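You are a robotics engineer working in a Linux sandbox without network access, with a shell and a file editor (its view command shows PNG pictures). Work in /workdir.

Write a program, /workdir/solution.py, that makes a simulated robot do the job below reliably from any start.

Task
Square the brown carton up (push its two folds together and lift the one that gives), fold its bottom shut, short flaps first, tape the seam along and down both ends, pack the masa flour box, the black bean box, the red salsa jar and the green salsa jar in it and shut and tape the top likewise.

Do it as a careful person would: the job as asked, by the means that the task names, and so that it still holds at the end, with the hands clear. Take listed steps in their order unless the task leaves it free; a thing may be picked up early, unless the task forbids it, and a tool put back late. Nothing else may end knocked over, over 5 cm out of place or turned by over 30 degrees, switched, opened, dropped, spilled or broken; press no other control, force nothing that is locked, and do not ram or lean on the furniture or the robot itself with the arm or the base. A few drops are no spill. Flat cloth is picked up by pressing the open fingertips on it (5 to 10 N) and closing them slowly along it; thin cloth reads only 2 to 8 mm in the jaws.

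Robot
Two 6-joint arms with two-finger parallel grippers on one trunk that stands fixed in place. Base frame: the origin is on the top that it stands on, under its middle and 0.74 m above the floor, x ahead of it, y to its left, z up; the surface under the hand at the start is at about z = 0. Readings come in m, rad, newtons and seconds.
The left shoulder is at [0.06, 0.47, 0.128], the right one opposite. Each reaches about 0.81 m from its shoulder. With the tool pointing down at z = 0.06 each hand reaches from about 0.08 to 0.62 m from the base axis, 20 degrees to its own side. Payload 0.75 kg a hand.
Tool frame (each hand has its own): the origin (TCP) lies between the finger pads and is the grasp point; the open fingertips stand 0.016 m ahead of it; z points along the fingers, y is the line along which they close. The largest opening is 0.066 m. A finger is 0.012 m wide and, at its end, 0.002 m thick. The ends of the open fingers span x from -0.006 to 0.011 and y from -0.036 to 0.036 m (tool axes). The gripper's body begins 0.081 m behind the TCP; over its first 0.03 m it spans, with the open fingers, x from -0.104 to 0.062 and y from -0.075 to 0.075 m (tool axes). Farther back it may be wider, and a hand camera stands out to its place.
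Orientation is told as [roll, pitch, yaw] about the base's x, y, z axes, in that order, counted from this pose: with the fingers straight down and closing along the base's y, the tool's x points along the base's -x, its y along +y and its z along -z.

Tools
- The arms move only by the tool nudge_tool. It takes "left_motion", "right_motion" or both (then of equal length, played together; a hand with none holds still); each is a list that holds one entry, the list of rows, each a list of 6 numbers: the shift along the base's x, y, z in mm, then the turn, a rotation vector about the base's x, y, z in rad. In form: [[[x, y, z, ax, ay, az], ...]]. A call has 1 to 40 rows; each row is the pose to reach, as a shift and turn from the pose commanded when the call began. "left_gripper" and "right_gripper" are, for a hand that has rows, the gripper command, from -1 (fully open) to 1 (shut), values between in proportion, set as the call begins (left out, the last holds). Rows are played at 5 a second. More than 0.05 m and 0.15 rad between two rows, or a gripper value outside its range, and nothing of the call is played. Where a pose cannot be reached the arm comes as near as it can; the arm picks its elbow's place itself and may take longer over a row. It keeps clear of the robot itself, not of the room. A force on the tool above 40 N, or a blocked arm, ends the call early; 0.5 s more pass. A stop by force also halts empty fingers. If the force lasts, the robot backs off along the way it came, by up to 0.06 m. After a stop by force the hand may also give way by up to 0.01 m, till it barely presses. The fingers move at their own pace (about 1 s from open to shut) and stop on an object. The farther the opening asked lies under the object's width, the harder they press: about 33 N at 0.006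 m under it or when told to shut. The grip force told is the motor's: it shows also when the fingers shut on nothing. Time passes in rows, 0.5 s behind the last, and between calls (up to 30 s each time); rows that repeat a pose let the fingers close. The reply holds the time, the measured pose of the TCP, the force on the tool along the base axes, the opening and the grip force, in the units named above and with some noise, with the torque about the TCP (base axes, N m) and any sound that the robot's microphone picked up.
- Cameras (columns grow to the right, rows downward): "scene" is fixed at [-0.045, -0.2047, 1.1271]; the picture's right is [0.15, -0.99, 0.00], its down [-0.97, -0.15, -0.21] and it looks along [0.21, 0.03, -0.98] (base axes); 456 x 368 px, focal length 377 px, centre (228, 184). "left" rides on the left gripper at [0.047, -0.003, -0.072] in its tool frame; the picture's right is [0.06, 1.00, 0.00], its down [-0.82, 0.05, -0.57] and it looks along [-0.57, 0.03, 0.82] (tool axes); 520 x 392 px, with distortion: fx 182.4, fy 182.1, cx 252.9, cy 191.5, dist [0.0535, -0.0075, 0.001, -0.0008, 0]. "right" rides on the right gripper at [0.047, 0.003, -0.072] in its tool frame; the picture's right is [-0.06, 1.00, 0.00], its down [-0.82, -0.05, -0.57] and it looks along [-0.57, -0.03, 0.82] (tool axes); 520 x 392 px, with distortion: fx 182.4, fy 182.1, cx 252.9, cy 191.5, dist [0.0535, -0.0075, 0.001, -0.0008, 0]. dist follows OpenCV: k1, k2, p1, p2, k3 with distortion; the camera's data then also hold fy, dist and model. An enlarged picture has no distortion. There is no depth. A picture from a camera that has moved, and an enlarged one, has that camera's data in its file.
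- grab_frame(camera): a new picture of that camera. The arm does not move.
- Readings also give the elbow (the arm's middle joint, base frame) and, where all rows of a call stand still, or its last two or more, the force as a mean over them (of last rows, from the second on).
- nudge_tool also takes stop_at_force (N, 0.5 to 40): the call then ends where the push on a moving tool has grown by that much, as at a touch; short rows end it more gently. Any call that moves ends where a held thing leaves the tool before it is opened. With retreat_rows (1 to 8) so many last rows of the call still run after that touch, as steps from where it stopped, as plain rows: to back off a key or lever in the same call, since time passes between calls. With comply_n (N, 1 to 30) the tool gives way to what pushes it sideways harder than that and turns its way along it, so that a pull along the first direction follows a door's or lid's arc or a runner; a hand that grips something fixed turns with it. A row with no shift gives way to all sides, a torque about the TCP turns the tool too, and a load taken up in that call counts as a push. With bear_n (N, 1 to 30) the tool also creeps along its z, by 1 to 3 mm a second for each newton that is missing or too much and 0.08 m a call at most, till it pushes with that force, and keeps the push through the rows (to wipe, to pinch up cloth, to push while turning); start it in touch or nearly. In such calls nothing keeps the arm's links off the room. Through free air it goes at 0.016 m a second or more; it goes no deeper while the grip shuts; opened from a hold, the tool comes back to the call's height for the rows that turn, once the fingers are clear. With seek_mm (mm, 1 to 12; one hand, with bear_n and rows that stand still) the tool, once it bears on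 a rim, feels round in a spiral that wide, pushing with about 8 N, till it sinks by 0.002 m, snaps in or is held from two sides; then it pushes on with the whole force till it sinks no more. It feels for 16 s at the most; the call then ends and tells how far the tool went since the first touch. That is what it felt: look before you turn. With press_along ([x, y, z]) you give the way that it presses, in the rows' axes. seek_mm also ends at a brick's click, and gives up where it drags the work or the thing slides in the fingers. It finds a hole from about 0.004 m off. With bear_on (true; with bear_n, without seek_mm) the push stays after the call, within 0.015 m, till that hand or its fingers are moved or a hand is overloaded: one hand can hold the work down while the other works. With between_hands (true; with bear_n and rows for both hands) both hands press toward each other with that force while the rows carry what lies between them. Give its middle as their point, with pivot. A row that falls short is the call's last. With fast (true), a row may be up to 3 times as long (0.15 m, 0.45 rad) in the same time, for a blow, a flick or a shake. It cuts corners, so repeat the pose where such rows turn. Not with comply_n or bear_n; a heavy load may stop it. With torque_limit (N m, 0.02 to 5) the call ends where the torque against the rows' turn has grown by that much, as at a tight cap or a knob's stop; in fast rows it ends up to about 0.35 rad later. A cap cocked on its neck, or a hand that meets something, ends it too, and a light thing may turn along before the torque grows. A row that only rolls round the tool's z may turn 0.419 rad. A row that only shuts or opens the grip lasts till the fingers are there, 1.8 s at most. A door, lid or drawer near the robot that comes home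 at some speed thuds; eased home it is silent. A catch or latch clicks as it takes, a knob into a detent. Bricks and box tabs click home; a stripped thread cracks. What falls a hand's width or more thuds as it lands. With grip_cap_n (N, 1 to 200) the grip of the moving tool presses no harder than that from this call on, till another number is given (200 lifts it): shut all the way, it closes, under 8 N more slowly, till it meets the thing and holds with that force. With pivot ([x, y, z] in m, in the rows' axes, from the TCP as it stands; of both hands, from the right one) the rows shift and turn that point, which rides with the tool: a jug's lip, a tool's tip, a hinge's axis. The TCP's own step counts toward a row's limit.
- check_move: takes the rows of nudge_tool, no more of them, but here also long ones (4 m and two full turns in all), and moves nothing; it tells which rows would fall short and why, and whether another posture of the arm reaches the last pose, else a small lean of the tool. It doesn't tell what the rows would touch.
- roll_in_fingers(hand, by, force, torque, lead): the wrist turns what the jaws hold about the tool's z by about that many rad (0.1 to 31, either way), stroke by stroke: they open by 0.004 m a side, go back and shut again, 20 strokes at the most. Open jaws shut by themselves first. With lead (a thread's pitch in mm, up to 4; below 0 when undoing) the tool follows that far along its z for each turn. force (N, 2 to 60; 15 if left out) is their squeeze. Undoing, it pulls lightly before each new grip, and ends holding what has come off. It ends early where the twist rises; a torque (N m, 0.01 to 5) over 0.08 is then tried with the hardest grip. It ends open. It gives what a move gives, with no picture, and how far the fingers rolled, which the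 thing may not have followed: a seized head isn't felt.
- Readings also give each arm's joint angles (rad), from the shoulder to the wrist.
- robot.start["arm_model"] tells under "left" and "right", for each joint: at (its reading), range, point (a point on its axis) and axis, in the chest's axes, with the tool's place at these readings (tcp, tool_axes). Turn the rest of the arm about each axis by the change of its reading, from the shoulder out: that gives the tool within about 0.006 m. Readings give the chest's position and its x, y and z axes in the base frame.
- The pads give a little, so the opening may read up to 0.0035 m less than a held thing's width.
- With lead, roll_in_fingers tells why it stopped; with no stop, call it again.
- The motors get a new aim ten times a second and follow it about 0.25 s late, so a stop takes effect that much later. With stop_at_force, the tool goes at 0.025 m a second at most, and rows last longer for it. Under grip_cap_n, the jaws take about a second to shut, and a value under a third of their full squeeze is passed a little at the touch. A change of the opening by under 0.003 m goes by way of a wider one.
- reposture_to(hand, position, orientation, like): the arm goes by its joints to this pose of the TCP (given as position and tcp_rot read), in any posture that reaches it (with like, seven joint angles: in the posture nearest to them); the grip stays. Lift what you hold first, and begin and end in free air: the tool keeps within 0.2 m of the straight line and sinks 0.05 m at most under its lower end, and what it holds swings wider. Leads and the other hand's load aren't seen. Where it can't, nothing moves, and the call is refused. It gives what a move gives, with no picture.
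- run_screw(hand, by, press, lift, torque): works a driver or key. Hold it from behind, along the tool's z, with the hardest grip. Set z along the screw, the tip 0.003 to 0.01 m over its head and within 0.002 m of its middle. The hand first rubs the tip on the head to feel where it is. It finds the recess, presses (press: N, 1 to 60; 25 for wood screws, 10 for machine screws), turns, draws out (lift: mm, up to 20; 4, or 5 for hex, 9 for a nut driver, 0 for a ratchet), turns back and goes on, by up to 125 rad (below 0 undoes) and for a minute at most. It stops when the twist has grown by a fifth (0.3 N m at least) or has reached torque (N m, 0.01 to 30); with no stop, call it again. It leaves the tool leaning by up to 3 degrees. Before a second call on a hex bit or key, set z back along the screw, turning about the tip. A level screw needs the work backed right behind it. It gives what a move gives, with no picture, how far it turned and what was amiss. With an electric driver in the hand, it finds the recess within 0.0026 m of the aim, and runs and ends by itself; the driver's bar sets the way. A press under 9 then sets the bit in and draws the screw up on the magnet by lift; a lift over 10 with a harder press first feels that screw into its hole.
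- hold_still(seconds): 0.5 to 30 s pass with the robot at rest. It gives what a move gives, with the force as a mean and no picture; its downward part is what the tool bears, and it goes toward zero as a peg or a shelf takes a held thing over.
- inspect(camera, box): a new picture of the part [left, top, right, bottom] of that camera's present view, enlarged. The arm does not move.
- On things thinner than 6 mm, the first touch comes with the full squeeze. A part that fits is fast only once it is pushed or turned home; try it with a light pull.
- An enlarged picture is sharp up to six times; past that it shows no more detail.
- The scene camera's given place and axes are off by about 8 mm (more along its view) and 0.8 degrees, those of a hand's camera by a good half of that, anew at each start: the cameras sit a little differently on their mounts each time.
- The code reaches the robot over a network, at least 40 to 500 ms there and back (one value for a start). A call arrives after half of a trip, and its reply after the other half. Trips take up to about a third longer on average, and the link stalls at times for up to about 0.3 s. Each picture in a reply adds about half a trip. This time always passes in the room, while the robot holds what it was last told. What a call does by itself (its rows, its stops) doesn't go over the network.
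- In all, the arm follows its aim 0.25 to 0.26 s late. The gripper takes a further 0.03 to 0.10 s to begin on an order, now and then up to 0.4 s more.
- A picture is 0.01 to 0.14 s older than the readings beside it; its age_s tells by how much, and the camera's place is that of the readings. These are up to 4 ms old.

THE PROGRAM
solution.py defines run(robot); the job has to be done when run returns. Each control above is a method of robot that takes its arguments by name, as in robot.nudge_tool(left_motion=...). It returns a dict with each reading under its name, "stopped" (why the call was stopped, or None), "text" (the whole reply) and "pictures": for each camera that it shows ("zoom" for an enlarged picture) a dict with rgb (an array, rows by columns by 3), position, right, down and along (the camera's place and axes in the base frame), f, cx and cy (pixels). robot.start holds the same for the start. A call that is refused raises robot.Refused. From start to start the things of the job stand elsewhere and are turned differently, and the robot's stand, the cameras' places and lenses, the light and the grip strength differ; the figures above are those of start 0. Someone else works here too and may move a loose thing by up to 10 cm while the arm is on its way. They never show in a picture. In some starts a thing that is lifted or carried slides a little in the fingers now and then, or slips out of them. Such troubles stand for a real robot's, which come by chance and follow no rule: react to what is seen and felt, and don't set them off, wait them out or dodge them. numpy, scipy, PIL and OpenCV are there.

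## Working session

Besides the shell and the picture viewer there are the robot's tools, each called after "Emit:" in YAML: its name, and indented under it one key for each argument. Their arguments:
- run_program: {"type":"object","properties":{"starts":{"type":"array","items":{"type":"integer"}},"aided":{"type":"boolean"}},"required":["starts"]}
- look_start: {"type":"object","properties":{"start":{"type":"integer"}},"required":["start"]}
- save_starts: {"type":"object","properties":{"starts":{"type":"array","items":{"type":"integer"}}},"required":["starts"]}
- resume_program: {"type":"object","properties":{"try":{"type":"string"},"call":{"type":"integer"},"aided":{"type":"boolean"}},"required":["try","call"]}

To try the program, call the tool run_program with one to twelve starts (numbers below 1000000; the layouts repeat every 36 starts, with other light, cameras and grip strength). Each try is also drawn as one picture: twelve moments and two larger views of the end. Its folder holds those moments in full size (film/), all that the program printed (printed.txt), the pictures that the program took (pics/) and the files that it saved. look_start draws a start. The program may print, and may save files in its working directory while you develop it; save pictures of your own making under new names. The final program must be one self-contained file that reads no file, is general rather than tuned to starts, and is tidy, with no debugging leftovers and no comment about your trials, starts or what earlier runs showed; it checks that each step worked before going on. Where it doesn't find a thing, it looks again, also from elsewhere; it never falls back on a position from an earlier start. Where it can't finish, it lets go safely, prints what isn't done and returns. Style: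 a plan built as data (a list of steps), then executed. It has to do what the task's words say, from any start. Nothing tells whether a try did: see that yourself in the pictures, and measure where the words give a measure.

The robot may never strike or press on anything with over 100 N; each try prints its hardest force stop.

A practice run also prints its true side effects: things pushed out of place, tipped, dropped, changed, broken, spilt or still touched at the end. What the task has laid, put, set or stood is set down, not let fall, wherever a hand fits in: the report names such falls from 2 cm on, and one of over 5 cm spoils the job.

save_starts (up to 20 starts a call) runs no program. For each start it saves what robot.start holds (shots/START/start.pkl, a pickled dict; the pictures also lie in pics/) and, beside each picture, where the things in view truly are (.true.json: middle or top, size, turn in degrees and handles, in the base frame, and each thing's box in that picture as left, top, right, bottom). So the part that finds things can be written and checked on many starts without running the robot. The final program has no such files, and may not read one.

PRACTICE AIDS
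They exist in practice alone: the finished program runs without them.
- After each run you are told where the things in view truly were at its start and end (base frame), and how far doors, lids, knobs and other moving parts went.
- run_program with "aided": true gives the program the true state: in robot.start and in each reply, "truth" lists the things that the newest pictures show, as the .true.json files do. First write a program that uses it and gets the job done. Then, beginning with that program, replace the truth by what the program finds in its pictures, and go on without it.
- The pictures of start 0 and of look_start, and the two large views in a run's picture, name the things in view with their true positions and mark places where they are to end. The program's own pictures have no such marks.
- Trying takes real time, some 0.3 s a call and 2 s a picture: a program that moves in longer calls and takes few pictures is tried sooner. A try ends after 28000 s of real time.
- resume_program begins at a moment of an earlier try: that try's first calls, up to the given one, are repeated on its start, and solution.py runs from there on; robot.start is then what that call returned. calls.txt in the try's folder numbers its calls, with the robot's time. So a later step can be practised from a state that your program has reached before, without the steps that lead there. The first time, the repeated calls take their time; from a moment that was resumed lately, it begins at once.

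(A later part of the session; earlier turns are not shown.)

```bash
cd /workdir/dev; cat kin.py space.py rig.py
```

```text
import numpy as np
from scipy.spatial.transform import Rotation as Rot

DOWN = np.diag([-1.0, 1.0, -1.0])
X, Y, Z = np.eye(3)
SIDES = ('left', 'right')


def vec(*a):
    return np.array(a, float)


def unit(v):
    v = np.asarray(v, float)
    return v / np.linalg.norm(v)


def rot(axis, angle):
    return Rot.from_rotvec(np.asarray(axis, float) * angle).as_matrix()


def rotvec(R):
    return Rot.from_matrix(R).as_rotvec()


def pose(p, R=None):
    T = np.eye(4)
    T[:3, 3] = p
    if R is not None:
        T[:3, :3] = R
    return T


def inv(T):
    return pose(-T[:3, :3].T @ T[:3, 3], T[:3, :3].T)


def at(T, p):
    return np.asarray(p, float) @ T[:3, :3].T + T[:3, 3]


def aim(z, back):
    """Tool axes with the fingers along z and the hand camera on the side of `back`."""
    z = unit(z)
    x = unit(np.asarray(back, float) - z * np.dot(back, z))
    return np.column_stack([x, np.cross(z, x), z])


def blend(A, B, t):
    R = Rot.from_rotvec(rotvec(B[:3, :3] @ A[:3, :3].T) * t).as_matrix() @ A[:3, :3]
    return pose(A[:3, 3] + (B[:3, 3] - A[:3, 3]) * t, R)


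def apart(A, B):
    return np.linalg.norm(A[:3, 3] - B[:3, 3]), np.linalg.norm(rotvec(A[:3, :3] @ B[:3, :3].T))


SHOULDER = {'left': vec(0.06, 0.47, 0.128), 'right': vec(0.06, -0.47, 0.128)}
SIGN = {'left': vec(-1, 1, 1, -1, 1, -1), 'right': vec(1, 1, 1, 1, 1, 1)}
UPPER, FORE, HAND = vec(0.0596, 0, 0.3), 0.3, 0.1998
LOW = vec(-3.054, -1.815, 0.035, -3.054, -1.832, -3.054)
HIGH = vec(3.054, 1.221, 3.106, 3.054, 2.199, 3.054)


def rz(a):
    c, s = np.cos(a), np.sin(a)
    return np.array([[c, -s, 0], [s, c, 0], [0, 0, 1.0]])


def ry(a):
    c, s = np.cos(a), np.sin(a)
    return np.array([[c, 0, s], [0, 1.0, 0], [-s, 0, c]])


def rx(a):
    c, s = np.cos(a), np.sin(a)
    return np.array([[1.0, 0, 0], [0, c, -s], [0, s, c]])


def chain(side, q):
    """Tool pose, joint points and joint axes; q is counted as for the right arm."""
    R0 = rz(q[0])
    R1 = R0 @ ry(q[1])
    R2 = R1 @ ry(q[2])
    R3 = R2 @ rz(q[3])
    R4 = R3 @ ry(q[4])
    s = SHOULDER[side]
    e = s + R1 @ UPPER
    w = e + R2[:, 2] * FORE
    T = pose(w + R4[:, 2] * HAND, R4 @ rz(q[5]))
    return T, np.array([s, s, e, w, w, w]), np.array([Z, R0[:, 1], R0[:, 1], R2[:, 2], R3[:, 1], R4[:, 2]])


def fk(side, q):
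    return chain(side, q)[0]


def jacobian(side, q):
    T, points, axes = chain(side, q)
    return np.vstack([np.cross(axes, T[:3, 3] - points).T, axes.T])


def wrap(a):
    return (a + np.pi) % (2 * np.pi) - np.pi


def ik(side, T, near=None):
    """Joint angles for a tool pose, in the posture nearest to `near`; None if out of reach."""
    w = T[:3, 3] - T[:3, 2] * HAND - SHOULDER[side]
    upper, lead = np.linalg.norm(UPPER), np.arctan2(UPPER[0], UPPER[2])
    r, d = np.hypot(w[0], w[1]), np.linalg.norm(w)
    c = (d * d - upper ** 2 - FORE ** 2) / (2 * upper * FORE)
    if abs(c) > 1:
        return None
    bend = np.arccos(c)
    q0 = np.arctan2(w[1], w[0])
    q1 = np.arctan2(r, w[2]) - np.arctan2(FORE * np.sin(bend), upper + FORE * c) - lead
    q2 = bend + lead
    M = (rz(q0) @ ry(q1 + q2)).T @ T[:3, :3]
    q3, q4, q5 = np.arctan2(M[1, 2], M[0, 2]), np.arccos(np.clip(M[2, 2], -1, 1)), np.arctan2(M[2, 1], -M[2, 0])
    both = [vec(q0, q1, q2, q3, q4, q5), vec(q0, q1, q2, wrap(q3 + np.pi), -q4, wrap(q5 + np.pi))]
    if near is None:
        return min(both, key=lambda q: abs(q[3]))
    for q in both:
        q[[3, 5]] = near[[3, 5]] + wrap(q[[3, 5]] - near[[3, 5]])
    return min(both, key=lambda q: np.abs(q - near).sum())


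def postures(side, T):
    """All joint angles within the limits for a tool pose."""
    q = ik(side, T)
    if q is None:
        return []
    flipped = vec(*q[:3], wrap(q[3] + np.pi), -q[4], wrap(q[5] + np.pi))
    return [p for p in (q, flipped) if margin(p) > 0]


def margin(q):
    return -1.0 if q is None else min((q - LOW).min(), (HIGH - q).min())


# Balls that cover the hand (tool axes: x, y, z, radius) and the table's fixtures (middle, half sizes).
HULL = np.array([(3, 34, 11, 8), (3, -34, 11, 8), (3, 0, 11, 8), (0, 39, -12, 17), (0, -39, -12, 17), (-2, 40, -45, 28),
                 (-2, -40, -45, 28), (0, 56, -85, 27), (0, -56, -85, 27), (0, 0, -85, 27), (45, 0, -81, 22),
                 (-88, 0, -117, 32), (-50, 0, -115, 22), (-9, 0, -125, 35), (0, 0, -165, 36), (0, 0, -200, 42)]) / 1000
FIXTURES = {'pole': (pose((0, 0, 0.6)), vec(0.02, 0.02, 0.6)), 'pole foot': (pose((0, 0, 0)), vec(0.045, 0.045, 0.03)),
            'table': (pose((0, 0, -0.5)), vec(2, 2, 0.5)), 'wall': (pose((1.18, 0, 0)), vec(0.5, 2, 2)),
            'left base': (pose((0.04, 0.47, 0)), vec(0.09, 0.08, 0.1)),
            'right base': (pose((0.04, -0.47, 0)), vec(0.09, 0.08, 0.1))}


def balls(side, q, load=None):
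    """Balls that cover the forearm, the hand and what it holds."""
    T, points, _ = chain(side, q)
    hull = HULL if load is None else np.vstack([HULL, load])
    forearm = np.linspace(points[2], points[3], 6)[:-1]
    return np.vstack([at(T, hull[:, :3]), forearm]), np.r_[hull[:, 3], [0.042] * 5]


class Space:
    """The room round one arm: boxes, and the other arm as it stands."""

    def __init__(self, side, boxes, other, load=None):
        self.side, self.other, self.load, self.names = side, other, load, list(boxes)
        self.frames = np.array([inv(T) for T, _ in boxes.values()])
        self.halves = np.array([half for _, half in boxes.values()])

    def gaps(self, q):
        """The arm's distance from each box and, last, from the other arm."""
        p, r = balls(self.side, q, self.load)
        d = abs(p @ self.frames[:, :3, :3].transpose(0, 2, 1) + self.frames[:, None, :3, 3]) - self.halves[:, None]
        boxes = np.linalg.norm(d.clip(0), axis=2) + d.max(2).clip(None, 0) - r
        arms = np.linalg.norm(p[:, None] - self.other[0], axis=2) - r[:, None] - self.other[1]
        return np.r_[boxes.min(1), arms.min()]

    def route(self, start, goal, room=0.02):
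        """Corners of a free way through joint space; near its ends it may be as tight as they are."""
        ends = [(q, self.gaps(q) - 0.002) for q in (start, goal)]

        def free(a, b):
            n = int(np.abs(b - a).max() / 0.04) + 2
            for t in (np.arange(n) * 0.618 + 0.5) % 1:
                q = a + (b - a) * t
                need = np.min([g + 0.03 * np.abs(q - e).max() for e, g in ends], 0).clip(None, room)
                if (self.gaps(q) < need).any():
                    return False
            return True

        if free(start, goal):
            return [goal]
        chance = np.random.default_rng(0)
        trees, best = [[[start]], [[goal]]], None
        for i in range(600):
            spread = 0.15 + i / 600
            q = start + (goal - start) * chance.uniform(size=6) + chance.normal(size=6) * spread - vec(0, 0.2, 0.1, 0, 0, 0)
            if margin(q) < 0.1:
                continue
            ways = []
            for tree in trees:
                near = sorted(tree, key=lambda way: length(way + [q]) + length([way[-1], q]))[:2]
                way = next((way + [q] for way in near if free(way[-1], q)), None)
                if way:
                    tree.append(way)
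                    ways.append(way)
            if len(ways) == 2:
                best = min(filter(None, (best, ways[0] + ways[1][-2::-1])), key=length)
            if best and i > 40:
                return best[1:]
        raise Trouble('the %s arm finds no free way' % self.side)


def length(way):
    return np.linalg.norm(np.diff(way, axis=0) * vec(1.5, 1.5, 1.5, 1, 1, 0.6), axis=1).sum()


class Trouble(Exception):
    """A step did not work."""


OPEN = 0.066
GIVE = vec(0, 0.0312, 0.0276, 0.108, 0.084, 0)
FRICTION = vec(0.0048, 0.0026, 0.0079, 0.0021, 0.0017, 0.0044)
LOAD_FRICTION = vec(0, 0.52, 0.06, 0.18, 0.38, 0)
STIFFNESS = vec(70, 265, 227, 77, 99, 45)


def path_of(start, targets, speed=0.15, spin=0.6):
    """Poses at five a second on straight lines through the targets."""
    out = []
    for end in targets:
        d, a = apart(start, end)
        n = max(1, int(np.ceil(5 * max(d / speed, a / spin))))
        out += [blend(start, end, (i + 1) / n) for i in range(n)]
        start = end
    return out


class Arm:
    """What is known of one arm. Joint angles and poses are the true ones, after calibration."""

    def __init__(self, side, reading):
        self.side = side
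        self.offset = np.zeros(6)
        self.lens = np.eye(4)
        self.lean = np.zeros(6)
        self.trim = np.zeros(6)
        self.load = None
        self.burden = np.zeros(4)
        self.take(reading)
        self.resync()

    def take(self, reading):
        self.raw = np.delete(reading[self.side + '_joint angles'], 2) * SIGN[self.side]
        turn = Rot.from_euler('xyz', reading[self.side + '_tcp_rot']).as_matrix() @ DOWN
        self.told = pose(reading[self.side + '_position'], turn)
        self.gap = reading[self.side + '_finger_gap']
        self.squeeze = reading[self.side + '_grasp_force']
        self.force = np.array(reading[self.side + '_wrist_force'])
        self.torque = np.array(reading[self.side + '_wrist_torque'])

    def sag(self, q):
        """How far the soft joints hang beyond their command; the burden is a place on the tool and a share of the hand's weight."""
        T, points, axes = chain(self.side, q)
        levers = (0.37 * vec(0, 1, 0, 0, 0, 0)[:, None] * (points[2] - points) + 0.21 * vec(0, 1, 1, 0, 0, 0)[:, None] * (points[3] - points)
                  + at(T, vec(-0.015, 0, -0.125)) - points + self.burden[3] * (at(T, self.burden[:3]) - points))
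        return -np.cross(axes, levers)[:, 2] * GIVE

    def resync(self):
        """After a stop the command is the pose that the arm stands in."""
        self.cmd, self.goal, self.anchored = self.told, self.q, False
        self.lean, self.trim = np.zeros(6), np.zeros(6)

    @property
    def q(self):
        return self.raw + self.offset

    @property
    def T(self):
        return fk(self.side, self.q) @ inv(fk(self.side, self.raw)) @ self.told

    @property
    def aimed(self):
        return fk(self.side, self.goal)

    def solve(self, poses, near=None):
        """Joint angles along a path of poses."""
        out, q = [], self.goal if near is None else near
        for T in poses:
            q = ik(self.side, T, q)
            if margin(None if q is None else q - self.offset) < 0.01:
                raise Trouble('the %s arm cannot reach %s' % (self.side, np.round(T[:3, 3], 3)))
            out.append(q)
        return out

    def pressing(self, T, force, point=(0, 0, 0.017)):
        """The pose to aim at so that the tool, held up at T, pushes with this force at one of its points."""
        q = ik(self.side, T, self.goal)
        if q is None:
            return T
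        _, points, axes = chain(self.side, q)
        return fk(self.side, q + np.cross(axes, at(T, point) - points) @ force / STIFFNESS)

    def swing(self, q, start=None, pace=1.0):
        """Joint angles along a straight line in joint space."""
        start = self.goal if start is None else start
        P = [fk(self.side, start + (q - start) * t) for t in np.linspace(0, 1, 11)]
        d, a = np.max([apart(A, B) for A, B in zip(P, P[1:])], 0) * 10
        n = int(max(d / 0.042, a / 0.135, np.abs(q - start).max() / 0.17) / pace) + 1
        return [start + (q - start) * (i + 1) / n for i in range(n)]

    def commands(self, joints):
        """Poses to command so that the joints, soft and sticky, pass through these angles."""
        out = []
        for q in joints:
            sag = self.sag(q)
            friction = FRICTION + LOAD_FRICTION * abs(sag)
            self.lean = np.clip(self.lean + 5 * (q - self.goal) / friction, -1, 1)
            self.goal = q
            out.append(fk(self.side, q - self.offset - sag + self.lean * friction + self.trim))
        return out


class Rig:
    """The robot's controls, in true poses."""

    def __init__(self, robot):
        self.robot = robot
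        self.arms = {s: Arm(s, robot.start) for s in SIDES}
        self.left, self.right = self.arms['left'], self.arms['right']
        scene = robot.start['pictures']['scene']
        self.frame = scene['rgb'].shape[1::-1]
        self.scene = Camera(scene)
        self.lenses = {s: Camera(robot.start['pictures'][s]) for s in SIDES}
        self.mounts = {s: inv(self.arms[s].told) @ self.lenses[s].told for s in SIDES}
        self.heard = ''
        self.boxes = dict(FIXTURES)

    def call(self, name, **args):
        reply = getattr(self.robot, name)(**args)
        if 'left_position' in reply:
            for arm in self.arms.values():
                arm.take(reply)
        return reply

    def play(self, joints, gaps=None, **options):
        """Runs the arms together through lists of joint angles; False if they were stopped."""
        n = max(len(j) for j in joints.values())
        cmds = {a: a.commands(list(j) + [j[-1]] * (n - len(j))) for a, j in joints.items()}
        rows, last = {a: [] for a in cmds}, {a: a.cmd for a in cmds}
        for i in range(n):
            steps = [apart(last[a], c[i]) for a, c in cmds.items()]
            k = int(max(max(d / 0.049, t / 0.147) for d, t in steps)) + 1
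            for a, c in cmds.items():
                rows[a] += [blend(last[a], c[i], (j + 1) / k) for j in range(k)]
                last[a] = c[i]
        for i in range(0, len(rows[a]), 40):
            args = dict(options)
            for a, poses in rows.items():
                args[a.side + '_motion'] = [[
                    np.r_[(T[:3, 3] - a.cmd[:3, 3]) * 1000, rotvec(T[:3, :3] @ a.cmd[:3, :3].T)].round(5).tolist()
                    for T in poses[i:i + 40]]]
                a.cmd = poses[i:i + 40][-1]
                if gaps and a in gaps:
                    args[a.side + '_gripper'] = float(1 - 2 * np.clip(gaps[a] / OPEN, 0, 1))
            reply = self.call('nudge_tool', **args)
            self.heard = reply['text']
            if reply['stopped'] or 'out of reach' in reply['text']:
                for a in rows:
                    a.resync()
                return False
        return True

    def move(self, arm, *targets, speed=0.15, spin=0.6, gap=None, **options):
        joints = arm.solve(path_of(arm.aimed, targets, speed, spin))
        return self.play({arm: joints}, None if gap is None else {arm: gap}, **options)

    def move_both(self, left, right, speed=0.15, spin=0.6, gaps=None):
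        """Both hands through their targets, arriving at each pair together."""
        paths, last = {self.left: [], self.right: []}, (self.left.aimed, self.right.aimed)
        for pair in zip(left, right):
            n = max(len(path_of(A, [B], speed, spin)) for A, B in zip(last, pair))
            for path, A, B in zip(paths.values(), last, pair):
                path += [blend(A, B, (i + 1) / n) for i in range(n)]
            last = pair
        return self.play({a: a.solve(p) for a, p in paths.items()}, gaps)

    def swing(self, goals, gaps=None, pace=1.0):
        """Moves arms by their joints; a goal is a pose, joint angles or a list of those."""
        joints = {}
        for arm, targets in goals.items():
            joints[arm], last = [], arm.goal
            for g in targets if isinstance(targets, list) else [targets]:
                q = g if g.ndim == 1 else arm.solve([g], last)[0]
                joints[arm] += arm.swing(q, last, pace)
                last = q
            arm.trim = np.zeros(6)
        return self.play(joints, gaps)

    def other(self, arm):
        return self.left if arm is self.right else self.right

    def space(self, arm):
        other = self.other(arm)
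        return Space(arm.side, self.boxes, balls(other.side, other.goal, other.load), arm.load)

    def posture(self, arm, poses):
        """The joint angles nearest to the present ones from which the tool can pass through these poses."""
        path = [poses[0]] + path_of(poses[0], poses[1:])
        for q in sorted(postures(arm.side, poses[0]), key=lambda q: length([arm.goal, q])):
            try:
                joints = arm.solve(path, q)
            except Trouble:
                continue
            if len(joints) < 2 or np.abs(np.diff(joints, axis=0)).max() < 0.6:
                return q
        raise Trouble('the %s arm cannot reach %s' % (arm.side, np.round(poses[-1][:3, 3], 3)))

    def travel(self, arm, goal, *onward, gap=None):
        """Goes round what is in the way, to joint angles or to a pose from which the onward poses are reached."""
        q = goal if goal.ndim == 1 else self.posture(arm, [goal, *onward])
        for _ in range(3):
            if not arm.anchored or apart(arm.T, arm.aimed)[0] > 0.007:
                self.anchor(arm, arm.q)
            corners, start = [], arm.goal
            for end in self.space(arm).route(arm.goal, q):
                if start[4] * end[4] < 0:
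                    before, after = np.clip((start[4] - np.sign(start[4]) * vec(0.2, -0.2)) / (start[4] - end[4]), 0, 1)
                    self.swing({arm: corners + [start + (end - start) * before]})
                    self.anchor(arm, start + (end - start) * after)
                    corners = []
                corners.append(end)
                start = end
            if self.swing({arm: corners}, None if gap is None else {arm: gap}) and np.abs(arm.q - q).max() < 0.2:
                return
            arm.resync()
        raise Trouble('the %s arm was stopped on its way' % arm.side)

    def anchor(self, arm, q):
        """Commands joint angles outright; this also takes the wrist through its stretched posture."""
        arm.trim = np.zeros(6)
        T = arm.commands([q])[0]
        self.call('reposture_to', hand=arm.side, position=T[:3, 3].tolist(),
                  orientation=Rot.from_matrix(T[:3, :3] @ DOWN).as_euler('xyz').tolist(),
                  like=np.insert((q - arm.offset) * SIGN[arm.side], 2, 0).tolist())
        arm.cmd, arm.anchored = T, True

    def settle(self, *arms, within=0.0015, tries=2):
        """Takes out what the joints have fallen short by, in free air."""
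        for _ in range(tries):
            off = [a for a in arms if apart(a.T, a.aimed)[0] > within]
            if not off:
                return
            for a in off:
                error = a.goal - a.q
                a.lean = np.where(abs(error) > 0.002, np.sign(error), a.lean)
                a.trim += np.clip(error, -0.01, 0.01) * 0.8
            self.play({a: [a.goal] for a in off})

    def grip(self, arm, gap, rows=4, **options):
        return self.play({arm: [arm.goal] * rows}, {arm: gap}, **options)

    def place_of(self, name):
        if name == 'scene':
            return self.scene.T
        return self.arms[name].T @ self.mounts[name] @ self.arms[name].lens

    def look(self, name, around=None):
        """A picture from a camera; enlarged to the given points, if there are any."""
        if around is None:
            picture = self.call('grab_frame', camera=name)['pictures'][name]
        else:
            lens = self.scene if name == 'scene' else self.lenses[name]
            size = vec(*lens.rgb.shape[1::-1])
            px = np.clip(lens.project(around, self.place_of(name)), 0, size)
            half = size / 2 * np.clip((np.ptp(px, axis=0) / size).max(), 1 / 6, 1)
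            middle = np.clip((px.min(0) + px.max(0)) / 2, half, size - half)
            box = np.r_[middle - half, middle + half].round().astype(int).tolist()
            picture = self.call('inspect', camera=name, box=box)['pictures']['zoom']
        camera = Camera(picture)
        told = self.scene.told if name == 'scene' else self.arms[name].told @ self.mounts[name]
        camera.T = self.place_of(name) @ pose(np.zeros(3), told[:3, :3].T @ camera.told[:3, :3])
        return camera
```

```bash
cd /workdir/dev; cat dbg.py xh.py e13.py e19.py e21.py e22.py
```

```text
import pickle, os, time, signal, traceback
np.set_printoptions(precision=4, suppress=True, linewidth=170)


def watchdog(wall=900, cpu=200):
    def bark(*a):
        raise SystemExit('watchdog')
    signal.signal(signal.SIGALRM, bark); signal.alarm(wall)
    signal.signal(signal.SIGPROF, bark); signal.setitimer(signal.ITIMER_PROF, cpu)
watchdog()

TRUTH, COUNT, LOG = {}, [0], []
_call = Rig.call
def _logged(self, name, **args):
    COUNT[0] += 1
    r = _call(self, name, **args)
    for t in r.get('truth') or []:
        TRUTH[t['name'].replace('brown carton ', '')] = dict(t, n=COUNT[0])
    if name != 'nudge_tool' and 'heard' in r.get('text', ''): print('   !!', COUNT[0], name, [l for l in r['text'].split('\n') if 'heard' in l])
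    if name == 'nudge_tool':
        odd = [l for l in r['text'].split('\n') if not l.startswith(('left_', 'right_', 'chest', 'clock')) and 'joints allow' not in l and 'stops so far' not in l]
        if odd or r['stopped']:
            print('   !!', COUNT[0], odd)
        LOG.append({a.side: (a.goal.copy(), a.q, a.lean.copy(), 0, a.force) for a in self.arms.values() if a.side + '_motion' in args})
    return r
Rig.call = _logged

def flatten(o):
    if isinstance(o, Arm): return ('@arm', o.side)
    if isinstance(o, Rig): return ('@rig',)
    if type(o).__module__ == Rig.__module__ and hasattr(o, '__dict__') and not callable(o):
        return ('@obj', type(o).__name__, {k: flatten(v) for k, v in o.__dict__.items()})
    if isinstance(o, dict): return {k: flatten(v) for k, v in o.items()}
    if isinstance(o, list): return [flatten(v) for v in o]
    return o

def inflate(o, rig):
    if isinstance(o, tuple) and o and isinstance(o[0], str):
        if o[0] == '@arm': return rig.arms[o[1]]
        if o[0] == '@rig': return rig
        if o[0] == '@obj':
            x = globals()[o[1]].__new__(globals()[o[1]]); x.__dict__.update(inflate(o[2], rig)); return x
    if isinstance(o, dict): return {k: inflate(v, rig) for k, v in o.items()}
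    if isinstance(o, list): return [inflate(v, rig) for v in o]
    return o

def save(rig, name=None, extra=None):
    d = dict(arms={s: a.__dict__ for s, a in rig.arms.items()}, n=COUNT[0], truth=TRUTH, extra=flatten(extra),
             rig=flatten({k: v for k, v in rig.__dict__.items() if k not in ('robot', 'arms', 'left', 'right')}))
    pickle.dump(d, open('ck%d.pkl' % COUNT[0], 'wb'))
    pickle.dump(LOG, open('log.pkl', 'wb'))
    print('## saved', name or '', 'call', COUNT[0])

def begin(robot, run=None, n=None):
    for t in robot.start.get('truth') or []:
        TRUTH[t['name'].replace('brown carton ', '')] = t
    if run is None:
        return Rig(robot), None
    import glob
    d = pickle.load(open(glob.glob('/workdir/runs/%03d_*/ck%d.pkl' % (run, n))[0], 'rb'))
    rig = Rig.__new__(Rig); rig.robot = robot; rig.arms = {}
    for s in SIDES:
        rig.arms[s] = Arm.__new__(Arm); rig.arms[s].__dict__.update(dict(load=None, trim=np.zeros(6), burden=np.zeros(4), anchored=False), **d['arms'][s])
    rig.left, rig.right = rig.arms['left'], rig.arms['right']
    rig.boxes = dict(FIXTURES)
    rig.__dict__.update(inflate(d['rig'], rig)); COUNT[0] = d['n']
    TRUTH.update({**d['truth'], **TRUTH})
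    return rig, inflate(d['extra'], rig)

def show(a, tag=''):
    M, C = a.T, a.aimed
    print(f'[{COUNT[0]}] {tag} {a.side} p', M[:3, 3], 'err', np.round((M[:3, 3] - C[:3, 3]) * 1000, 1), np.round(np.degrees(rotvec(M[:3, :3] @ C[:3, :3].T)), 1), 'F', a.force, 'gap', a.gap, a.squeeze)

def cube(c, r):
    return np.asarray(c) + np.array([[i, j, k] for i in (-1, 1) for j in (-1, 1) for k in (-1, 1)]) * r

def peek(rig, c, r=0.15, cam='scene', tag=''):
    p = rig.look(cam, cube(c, r))
    n = COUNT[0]
    print(f'[{n}] {tag}', ' '.join('%s=%.0f' % (k.replace(' flap', '').replace(' bottom', 'B').replace(' top', 'T').replace(' wall', 'W'), t['now']) for k, t in sorted(TRUTH.items()) if 'now' in t and t.get('n') == n and abs(t['now']) > 1.5),
          [(k, t.get('centre') or t.get('top'), t.get('yaw'), t.get('tilt')) for k, t in TRUTH.items() if k in ('brown carton',) and t.get('n') == n])
    return p


_play = Rig.play
QUIET = set()
def _checked(self, joints, gaps=None, **options):
    for a, js in joints.items():
        sp = self.space(a)
        o = self.other(a)
        worst = np.full(len(sp.names) + 1, 9.0)
        for i, q in enumerate(js):
            if o in joints: sp.other = balls(o.side, joints[o][min(i, len(joints[o]) - 1)], o.load)
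            worst = np.minimum(worst, sp.gaps(q))
            if os.environ.get('V'): print('      ', a.side[0], np.round(fk(a.side, q)[:3, 3], 3), np.round(q, 2), {n: round(w * 1000) for n, w in zip(sp.names + ['arm'], sp.gaps(q)) if w < 0.005 and n not in QUIET})
        bad = {n: round(w * 1000) for n, w in zip(sp.names + ['arm'], worst) if w < (0.005 if n != 'table' else -0.003) and n not in QUIET}
        if bad: print('   ~~', COUNT[0] + 1, a.side, bad)
    return _play(self, joints, gaps, **options)
Rig.play = _checked
DRY = 'dry' in os.getcwd()


def down(p, yaw=0.0):
    return pose(p, rz(yaw) @ DOWN)

def hand(p, z, back):
    return pose(p, aim(z, back))

def best_yaw(arm, p, yaw, any_yaw=False):
    out = np.arctan2(*(p - SHOULDER[arm.side])[1::-1])
    return out if any_yaw else out + wrap(2 * (yaw - out)) / 2

def shift(T, *d):
    return pose(T[:3, 3] + (vec(*d) if len(d) == 3 else d[0]), T[:3, :3])

def carry(rig, arm, p, yaw, to, yaw2, jar):
    p, to = vec(p[0], p[1], 0.052), vec(to[0], to[1], 0.052)
    A, B = down(p, best_yaw(arm, p, yaw, jar)), down(to, best_yaw(arm, to, yaw2, jar))
    rig.swing({arm: shift(A, 0, 0, 0.07)}, {arm: OPEN}); rig.settle(arm)
    rig.move(arm, A); show(arm, 'at')
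    rig.grip(arm, 0); show(arm, 'grip')
    rig.move(arm, shift(A, 0, 0, 0.085))
    rig.swing({arm: shift(B, 0, 0, 0.085)})
    rig.move(arm, B); show(arm, 'put')
    rig.grip(arm, OPEN)
    rig.move(arm, shift(B, 0, 0, 0.07))

def tip(p, R):
    return pose(p - R[:, 2] * 0.016, R)

def gun_truth():
    g = TRUTH['red tape gun']
    h = np.array(g['handles'][0]); c = np.array(g['centre'])
    yaw = np.radians(g['yaw']); R = rz(yaw)
    return pose(vec(c[0], c[1], 0.03) + R @ vec(0.141, -0.055, 0), R)

def gun_at(p, t, lean):
    """Gun frame with roller centre p, travel t, handle leaning forward by lean from the vertical."""
    a = -(Z * np.cos(lean) + t * np.sin(lean)); k = np.cross(Z, t)
    return pose(p, np.column_stack([a, np.cross(k, a), k]))

def gun_grip(alpha, a, k=-0.006):
    return hand(vec(a, 0.037, k), vec(np.cos(alpha), 0, -np.sin(alpha)), -Z)

def gun_in_hand(arm, nsign=None):
    """Gun frame from the truth's two points and the pinch axis."""
    g = TRUTH['red tape gun']; h = np.array(g['handles'][0]); c = np.array(g['centre'])
    n = arm.T[:3, 1] * np.sign(arm.T[:3, 1] @ (c - h) if nsign is None else nsign)
    d = c - h; a = unit(d - n * (d @ n))
    pitch = np.arctan2(d @ n, np.linalg.norm(d - n * (d @ n))) - np.arctan2(0.018, 0.093)
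    R = np.column_stack([a, n, np.cross(a, n)])
    G = pose(h - R @ vec(-0.234, 0.037, 0), R)
    H = inv(G) @ arm.T
    print('  gun: roller', G[:3, 3], 'grip at', H[:3, 3], 'alpha %.1f pitch %.1f' % (np.degrees(np.arctan2(-H[2, 2], H[0, 2])), np.degrees(pitch)), 'gap', arm.gap)
    return G, H

def watch(rig, arm, eye, target, up=Z):
    """Puts the hand camera at eye, looking at target."""
    sight = unit(np.asarray(target) - eye)
    R = aim(sight, up) @ ry(0.607 - 0.3)
    rig.travel(arm, pose(eye - R @ vec(0.047, 0, -0.072), R))

def lying():
    """lf, direction to the right fold, wall angle: from the truth."""
    c = TRUTH.get('brown carton'); w = TRUTH['left wall']
    ax = -unit(np.array(w['axis']) * vec(1, 1, 0)); u = np.cross(ax, Z)
    p = np.array(w['pivot']); th = np.radians(w['now'])
    return p * vec(1, 1, 0) - u * 0.15 * np.cos(th), u, w['now']

def nose(p, R, d):
    """Hand pose whose fingertips' corner that leads along d is at p."""
    c = max((R @ vec(x, 0, 0.016) for x in (-0.006, 0.011)), key=lambda c: c @ d)
    return pose(p - c, R)

def el(d, e):
    return aim(d * np.cos(np.radians(e)) - Z * np.sin(np.radians(e)), -d * np.sin(np.radians(e)) - Z * np.cos(np.radians(e)))

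def tips(p, R):
    return pose(p - R @ vec(0.0035, 0, 0.017), R)

def finger(p, R, d, gap=OPEN):
    """Hand pose with the tip of the finger on the side of d at p."""
    return pose(p - R @ vec(0.0035, np.sign(R[:, 1] @ d) * (gap / 2 + 0.001), 0.017), R)

def carton_truth():
    """Frame at the walls' middle: x from the right wall to the left, z toward the top flaps."""
    g = lambda k: np.array(TRUTH[k]['centre'])
    l, r = g('left wall'), g('right wall')
    u = unit(l - r); h = np.array(TRUTH['left wall']['axis']) * -1.0; h = unit(h - u * (h @ u))
    return pose((l + r) / 2, np.column_stack([u, np.cross(h, u), h]))

def clamp_pose(c, d, roll, half, tilt=0.0):
    """Hand that points along d at the wall `half` before c; roll 0 has the camera below."""
    R = aim(d, -Z); axis = d * np.sign(d[1])
    R = rot(axis, roll) @ R @ ry(tilt)
    return tips(c - d * half, R)

def truth_boxes(rig):
    for k in ('masa flour box', 'black bean box', 'red salsa jar', 'green salsa jar', 'red tape gun', 'carton leaflet'):
        if k in TRUTH:
            t = TRUTH[k]
            rig.boxes[k] = (pose(t['centre'], rz(np.radians(t['yaw']))), np.array(t['size']) / 2)
D = np.radians
def toward(d, e): return el(d, e)
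def on_wall(p, R, d):
    return tips(p - d * 0.005 * abs(R[:, 0] @ d), R)
def heading(a): return vec(np.cos(a), np.sin(a), 0)
def swept(C, d, half, z, a, r, off=0.0, thick=0.003):
    a = D(a); d = C[:3, :3] @ d
    return C[:3, 3] + z * Z - d * half + r * (Z * np.cos(a) + d * np.sin(a)) + thick * (Z * np.sin(a) - d * np.cos(a)) + off * np.cross(Z, d)
def upright_truth():
    g = lambda k: np.array(TRUTH[k]['centre'])
    K = carton_truth(); u = K[:3, 0] * np.sign(K[0, 0])
    return pose(K[:3, 3], rz(np.arctan2(u[1], u[0])))
def clamped(c, yaw, roll, half, skew=0.0):
    u = heading(yaw)
    return [on_wall(c - d * half, rz(skew) @ rot(u, roll) @ aim(d, -Z), d) for d in (-u, u)]
def mover(rig):
    def go(*pairs, **k): rig.move_both([p[0] for p in pairs], [p[1] for p in pairs], **k); show(rig.left); show(rig.right)
    return go
def both_to(rig, way, gaps=(None, None), order=(0, 1)):
    for i in order: rig.travel((rig.left, rig.right)[i], *[w[i] for w in way], gap=gaps[i])
def truth_or(c, yaw): return pose(c, rz(yaw)) if DRY else upright_truth()
def side_grip(a=-0.175, k=-0.004): return hand(vec(a, 0.037, k), -Z, -X)
def raised(G, angle, up=0.0):
    edge = at(G, vec(0.012, 0, -0.029)); Rn = rot(G[:3, 1], angle)
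    return pose(edge + Rn @ (G[:3, 3] - edge) + up * Z, Rn @ G[:3, :3])
def shut(rig, C):
    L, R = rig.left, rig.right; go = mover(rig); spot = C[:3, 3]
    f, s = C[:3, 0], C[:3, 1]
    pk = lambda: peek(rig, spot + 0.05 * Z, 0.17)
    def far(a, up=0): return finger(swept(C, -X, 0.105, 0.046, a, 0.069, thick=0.001) + 0.02 * s + up * Z, el(-s, 90), f)
    def near(a, up=0): return finger(swept(C, X, 0.105, 0.046, a, 0.035, thick=0.001) - 0.038 * s + up * Z, el(s, 90), f)
    way = [(far(40, 0.03), shift(near(30, 0.04), -0.02 * f)), (far(42), near(35)), (far(55), near(55)), (far(70), near(75, -0.002)), (far(82), near(96, -0.006)), (far(90, -0.014), near(96, -0.008))]
    both_to(rig, way)
    go(way[1]); rig.settle(L, R)
    go(*way[2:], speed=0.05); pk()
    rig.move(R, near(55), shift(near(35, 0.045), -0.012 * f)); pk()
    rig.move(L, far(90, -0.026), speed=0.05); show(L)
    def long(d, a, r, along, e=35, up=0): return tips(swept(C, d, 0.075, 0.05, a, r, thick=0.004) + along * f + up * Z, el(C[:3, :3] @ d, e))
    way = [long(Y, a, np.interp(a, (45, 90), (0.064, 0.05)), 0.0, 18) for a in np.linspace(-25, 102, 12)]
    rig.travel(R, *way)
    for w in (way[1:5], way[5:7], way[7:]):
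        rig.move(R, *w, speed=0.06); show(R); show(L); pk()
    save(rig, extra=C)
    rig.move(L, shift(L.aimed, 0.06 * Z), shift(L.aimed, 0.125 * Z + 0.03 * s))
    brace = lambda out: on_wall(at(C, vec(0, -0.078 - out, 0.025)), el(s, 15), s)
    rig.move(R, shift(R.aimed, 0.035 * Z - 0.02 * s), shift(R.aimed, 0.04 * Z - 0.08 * s), brace(0.02), brace(0)); show(R); pk()
    way = [long(-Y, a, 0.058, 0.0, 60) for a in np.linspace(-30, 102, 12)]
    rig.travel(L, shift(way[0], 0.04 * Z), *way)
    rig.move(L, *way[:7], speed=0.06); show(R); show(L); pk()
    rig.move(L, *way[7:], speed=0.06); show(R); show(L); pk()
    rig.move(L, *way[-2:5:-1], shift(way[6], 0.04 * Z))
    rig.move(R, brace(0.05)); pk()
    save(rig, extra=C)
    C = truth_or(spot, D(16)); f, s = C[:3, 0], C[:3, 1]
    Rs = aim(-Z * np.cos(D(7)) + f * np.sin(D(7)), f)
    way = [tips(at(C, vec(-0.055, 0, 0.053 + h)), Rs) for h in (0.07, 0.05, -0.016)]
    rig.travel(L, *way); rig.settle(L)
    rig.move(L, *way[1:], speed=0.05); show(L); pk()
    save(rig, extra=C)
def fetch(rig, C):
    L, R = rig.left, rig.right; f, s = C[:3, 0], C[:3, 1]
    G = gun_truth(); H = side_grip()
    way = [shift(G @ H, 0.07 * Z), G @ H] + [raised(G, D(a), 0.001) @ H for a in range(15, 61, 15)] + [shift(raised(G, D(65), 0.04), 0, 0.04, 0) @ H, shift(raised(G, D(90), 0.1), 0, 0.25, 0) @ H]
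    work = [gun_at(at(C, vec(0.12, -0.1, 0.08)), -f, D(-5)) @ H]
    rig.travel(R, *way, *work, gap=0.05); rig.settle(R)
    rig.move(R, way[1], speed=0.08); rig.grip(R, 0); show(R)
    R.burden = vec(-0.06, 0, 0, 0.3)
    rig.move(R, *way[2:], *work, speed=0.1); show(R)
    peek(rig, R.T[:3, 3] - 0.05 * Z, 0.2)
    return gun_in_hand(R)[1]
def run(robot):
    watchdog(600)
    rig, (C, H) = begin(robot, 37, 207)
    QUIET.update(['carton', 'red tape gun', 'carton leaflet'])
    L, R = rig.left, rig.right; f, s = C[:3, 0], C[:3, 1]; spot = C[:3, 3]
    rig.boxes['carton'] = (C, vec(0.108, 0.078, 0.055))
    R.burden = vec(-0.06, 0, 0, 0.45)
    rig.move(L, shift(L.aimed, -0.010 * Z), speed=0.05); show(L)
    g = lambda x, z, lean: gun_at(at(C, vec(x, 0, z)), -f, D(lean)) @ H
    def go(*w, speed=0.04):
        rig.move(R, *[g(*p) for p in w], speed=speed, spin=0.4); show(R); print('   roller', at(inv(C), (R.T @ inv(H))[:3, 3]))
    pk = lambda: peek(rig, spot + 0.05 * Z, 0.17)
    go((0.14, 0.07, -5), (0.135, 0.012, -15), speed=0.1); rig.settle(R)
    go((0.102, 0.012, -15)); pk(); show(L)
    go((0.104, 0.045, -10)); pk()
    go((0.104, 0.052, -5), (0.095, 0.047, -3), (0.06, 0.044, 0)); pk()
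    go((0.025, 0.044, 0)); pk()
    save(rig, extra=(C, H))
    rig.move(L, shift(L.aimed, 0.04 * Z)); pk()
    rig.move(L, shift(L.aimed, 0.04 * Z + 0.14 * s)); pk()
    def pl(x=0.0): peek(rig, at(C, vec(x, 0, 0.06)), 0.06, 'left')
    watch(rig, L, at(C, vec(0.19, 0.16, 0.10)), at(C, vec(0.09, 0, 0.05))); pl(0.09)
    watch(rig, L, at(C, vec(0.0, 0.2, 0.08)), at(C, vec(0.0, 0, 0.06))); pl()
    save(rig, extra=(C, H))
    go((-0.035, 0.044, 0)); pl()
    go((-0.045, 0.085, 0)); pl()
def run(robot):
    watchdog(600)
    rig, (C, H) = begin(robot, 38, 226)
    QUIET.update(['carton', 'red tape gun', 'carton leaflet'])
    L, R = rig.left, rig.right; f, s = C[:3, 0], C[:3, 1]; spot = C[:3, 3]
    R.burden = vec(-0.06, 0, 0, 0.45)
    def g(x, z, lean, F=0, tilt=0):
        G = gun_at(at(C, vec(x, 0.003, z)), -f, D(lean)); G[:3, :3] = rot(-f, D(tilt)) @ G[:3, :3]
        return R.pressing(G @ H, -F * Z, inv(H)[:3, 3])
    def go(*w, speed=0.04):
        rig.move(R, *[g(*p) for p in w], speed=speed, spin=0.4); G = inv(C) @ R.T @ inv(H); print(COUNT[0], '   roller', G[:3, 3], 'tilt %.1f' % np.degrees(G[2, 2]), R.force)
    def pk(x=0.0): rig.look('left', cube(at(C, vec(x, 0, 0.06)), 0.065))
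    rig.swing({L: shift(L.aimed, 0.04 * s - 0.09 * f - 0.025 * Z)})
    go((0.025, 0.066, 0, 6)); pk()
    go((0.0, 0.066, 0, 6)); pk()
    go((0.0, 0.066, 0, 6, 2), (-0.02, 0.066, 0, 6, 2)); pk()
    go((-0.02, 0.066, 0, 6, 4), (-0.04, 0.066, 0, 6, 4)); pk()
    go((-0.04, 0.066, -15, 6, 1), (-0.06, 0.066, -15, 6, 1)); pk()
    go((-0.065, 0.085, 0)); pk()
```

```bash
cd /workdir; ls runs | tail -8; ls runs/038_start0 runs/038_start0/pics | head -60; cat runs/038_start0/printed.txt | head -60; cat runs/040_start0/printed.txt | head -60
```

```text
035_start0
036_start0
037_start0
038_start0
039_start0
040_start0
041_start0
042_start0
runs/038_start0:
calls.txt
ck219.pkl
ck226.pkl
film
film.png
log.pkl
pics
printed.txt
solution.py

runs/038_start0/pics:
256_zoom.json
256_zoom.png
261_zoom.json
261_zoom.png
264_zoom.json
264_zoom.png
267_zoom.json
267_zoom.png
269_zoom.json
269_zoom.png
271_zoom.json
271_zoom.png
273_zoom.json
273_zoom.png
275_left.json
275_left.png
276_zoom.json
276_zoom.png
   ~~ 209 right {'carton leaflet': -26}
[209]  right p [0.4365 0.0652 0.3021] err [-0.3  0.7 -3.4] [-0.3  0.2 -0.2] F [1.2 2.8 0.2] gap 0.0218 32.4
   roller [0.1341 0.0003 0.0089]
   ~~ 210 right {'carton leaflet': -26}
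   ~~ 211 right {'carton leaflet': -26}
[212]  backB=85 backW=90 frontB=90 frontT=1 leftB=89 leftW=89 rightB=89 rightT=0 rightW=89 [('brown carton', [0.223, 0.076, 0.126], -164.0, 90)]
  gun: roller [0.3737 0.0398 0.1382] grip at [-0.1765  0.0381 -0.005 ] alpha 88.9 pitch -0.8 gap 0.0218
   ~~ 213 right {'carton leaflet': -19}
[213]  right p [0.4209 0.0554 0.3106] err [ 4.2 -3.1  5.1] [ 0.5 -0.9 -0.7] F [16.9 13.3 -1.6] gap 0.0219 33.0
   roller [ 0.1201 -0.0028  0.0159]
[214]  backB=85 backW=90 frontB=90 frontT=1 leftB=89 leftW=90 rightB=89 rightT=0 rightW=89 [('brown carton', [0.223, 0.076, 0.126], -164.0, 90)]
   ~~ 215 right {'carton leaflet': -4}
[215]  right p [0.4121 0.0551 0.3539] err [ 1.  -1.7  4.1] [ 0.2 -0.2 -0.2] F [ 0.5  0.5 -9.3] gap 0.0218 32.5
   roller [ 0.1152 -0.0012  0.0579]
   ~~ 216 right {'carton leaflet': 2}
[216]  right p [0.3372 0.0307 0.3711] err [ 1.  -3.9 12.5] [ 0.7  0.  -0.3] F [10.3  8.9  0.8] gap 0.0218 33.4
   roller [ 0.0605 -0.0016  0.0683]
[217]  backB=88 backW=90 frontB=90 frontT=1 leftB=90 leftW=89 rightB=90 rightT=0 rightW=89 [('brown carton', [0.223, 0.076, 0.126], -164.0, 90)]
[218]  right p [0.3039 0.0223 0.3708] err [ 1.3 -2.3 12.1] [ 1.   0.  -0.5] F [9.3 8.8 0.5] gap 0.0218 33.2
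   roller [0.0264 0.0008 0.0679]
[219]  backB=88 backW=90 frontB=90 frontT=1 leftB=90 leftW=89 rightB=90 rightT=0 rightW=89 [('brown carton', [0.223, 0.076, 0.126], -164.0, 90)]
## saved  call 219
   !! 220 ['heard: rip']
[221]  backB=88 backT=0 backW=90 frontB=87 leftB=89 leftW=89 rightB=89 rightT=0 rightW=89 [('brown carton', [0.223, 0.077, 0.126], -164.0, 90)]
[223]  backB=88 backW=90 frontB=87 frontT=2 leftB=89 leftW=89 rightB=89 rightT=0 rightW=89 [('brown carton', [0.223, 0.077, 0.126], -164.0, 90)]
   !! 224 ['heard: rip, rip']
## saved  call 226
[208]  left p [ 0.1863 -0.0159  0.1952] err [-0.2 -0.1 24.8] [-2.9 -0.7 -0.1] F [ 1.4 -6.4 16.8] gap 0.0649 0.1
[209]  right p [0.4497 0.0687 0.2967] err [-0.8  0.1 -2.2] [-0.2 -0.1  0.1] F [-0.3  0.3 -0.3] gap 0.0218 33.0
   roller [ 0.1343 -0.0003  0.0097]
   !! 212 ['heard: rip']
[212]  right p [0.4285 0.0537 0.3028] err [ 9.6 -5.5  3.8] [ 0.3 -1.8 -1.4] F [19.4 13.8 -3.3] gap 0.0219 33.0
   roller [ 0.1148 -0.0066  0.0133]
[213]  backB=85 backW=90 frontB=90 leftB=90 leftW=90 rightB=90 rightW=90 [('brown carton', [0.223, 0.076, 0.126], -164.0, 90)]
[213]  left p [ 0.1862 -0.0158  0.1952] err [-0.3 -0.1 24.8] [-3.  -0.7 -0.1] F [ 2.9 -5.7 16.2] gap 0.065 0.1
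[214]  right p [0.4163 0.051  0.3391] err [ 9.2 -4.7  0.6] [-0.2 -0.9 -0.9] F [  3.2   0.9 -10.3] gap 0.0219 32.7
   roller [ 0.1139 -0.0074  0.0447]
[215]  backB=85 backW=90 frontB=90 leftB=90 leftW=90 rightB=90 rightW=90 [('brown carton', [0.223, 0.076, 0.126], -164.0, 90)]
   !! 216 ['heard: rip']
[216]  right p [0.3585 0.0233 0.3511] err [ 22.3 -11.2   4.5] [ 0.6 -2.3 -3.1] F [17.5  9.8 -1.7] gap 0.024 32.9
   roller [ 0.0853 -0.0155  0.0471]
[217]  backB=85 backW=90 frontB=90 leftB=90 leftW=90 rightB=90 rightW=90 [('brown carton', [0.221, 0.075, 0.129], -164.0, 90)]
[218]  right p [0.3304 0.0124 0.3514] err [ 27.7 -12.1   4.7] [ 0.5 -3.2 -3.8] F [18.8 10.4 -1.4] gap 0.0259 33.0
   roller [ 0.0578 -0.0187  0.047 ]
[219]  backB=85 backW=90 frontB=90 leftB=90 leftW=90 rightB=90 rightW=90 [('brown carton', [0.217, 0.074, 0.131], -164.0, 90)]
## saved  call 219
   !! 220 ['heard: rip']
[221]  backB=65 backW=90 frontB=68 leftB=88 leftW=90 rightB=88 rightW=90 [('brown carton', [0.197, 0.071, 0.127], -163.0, 90)]
[223]  backB=56 backW=90 frontB=53 leftB=87 leftW=90 rightB=87 rightT=4 rightW=90 [('brown carton', [0.12, 0.145, 0.12], -164.0, 72)]
   !! 224 ['heard: snap']
[225]  backB=50 backW=90 frontB=51 leftB=87 leftW=90 rightB=87 rightW=90 [('brown carton', [0.1, 0.14, 0.127], -146.0, 90)]
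   !! 226 ['stopped in row 11 (left hand): the force on the tool passed its limit at 62 N (the readings are from after the stop); the commanded pose is now the measured one']
   !! 228 ['stopped in row 2 (left hand): the force on the tool passed its limit at 60 N (the readings are from after the stop); the commanded pose is now the measured one']
   !! 230 ['stopped in row 2 (left hand): the force on the tool passed its limit at 62 N (the readings are from after the stop); the commanded pose is now the measured one']
Traceback (most recent call last):
  File "solution.py", line 983, in run
    watch(rig, L, at(C, vec(0.0, 0.2, 0.08)), at(C, vec(0.0, 0, 0.06))); pl()
    ~~~~~^^^^^^^^^^^^^^^^^^^^^^^^^^^^^^^^^^^^^^^^^^^^^^^^^^^^^^^^^^^^^^
  File "solution.py", line 849, in watch
    rig.travel(arm, pose(eye - R @ vec(0.047, 0, -0.072), R))
    ~~~~~~~~~~^^^^^^^^^^^^^^^^^^^^^^^^^^^^^^^^^^^^^^^^^^^^^^^
  File "solution.py", line 465, in travel
    raise Trouble('the %s arm was stopped on its way' % arm.side)
<run_path>.Trouble: the left arm was stopped on its way
```

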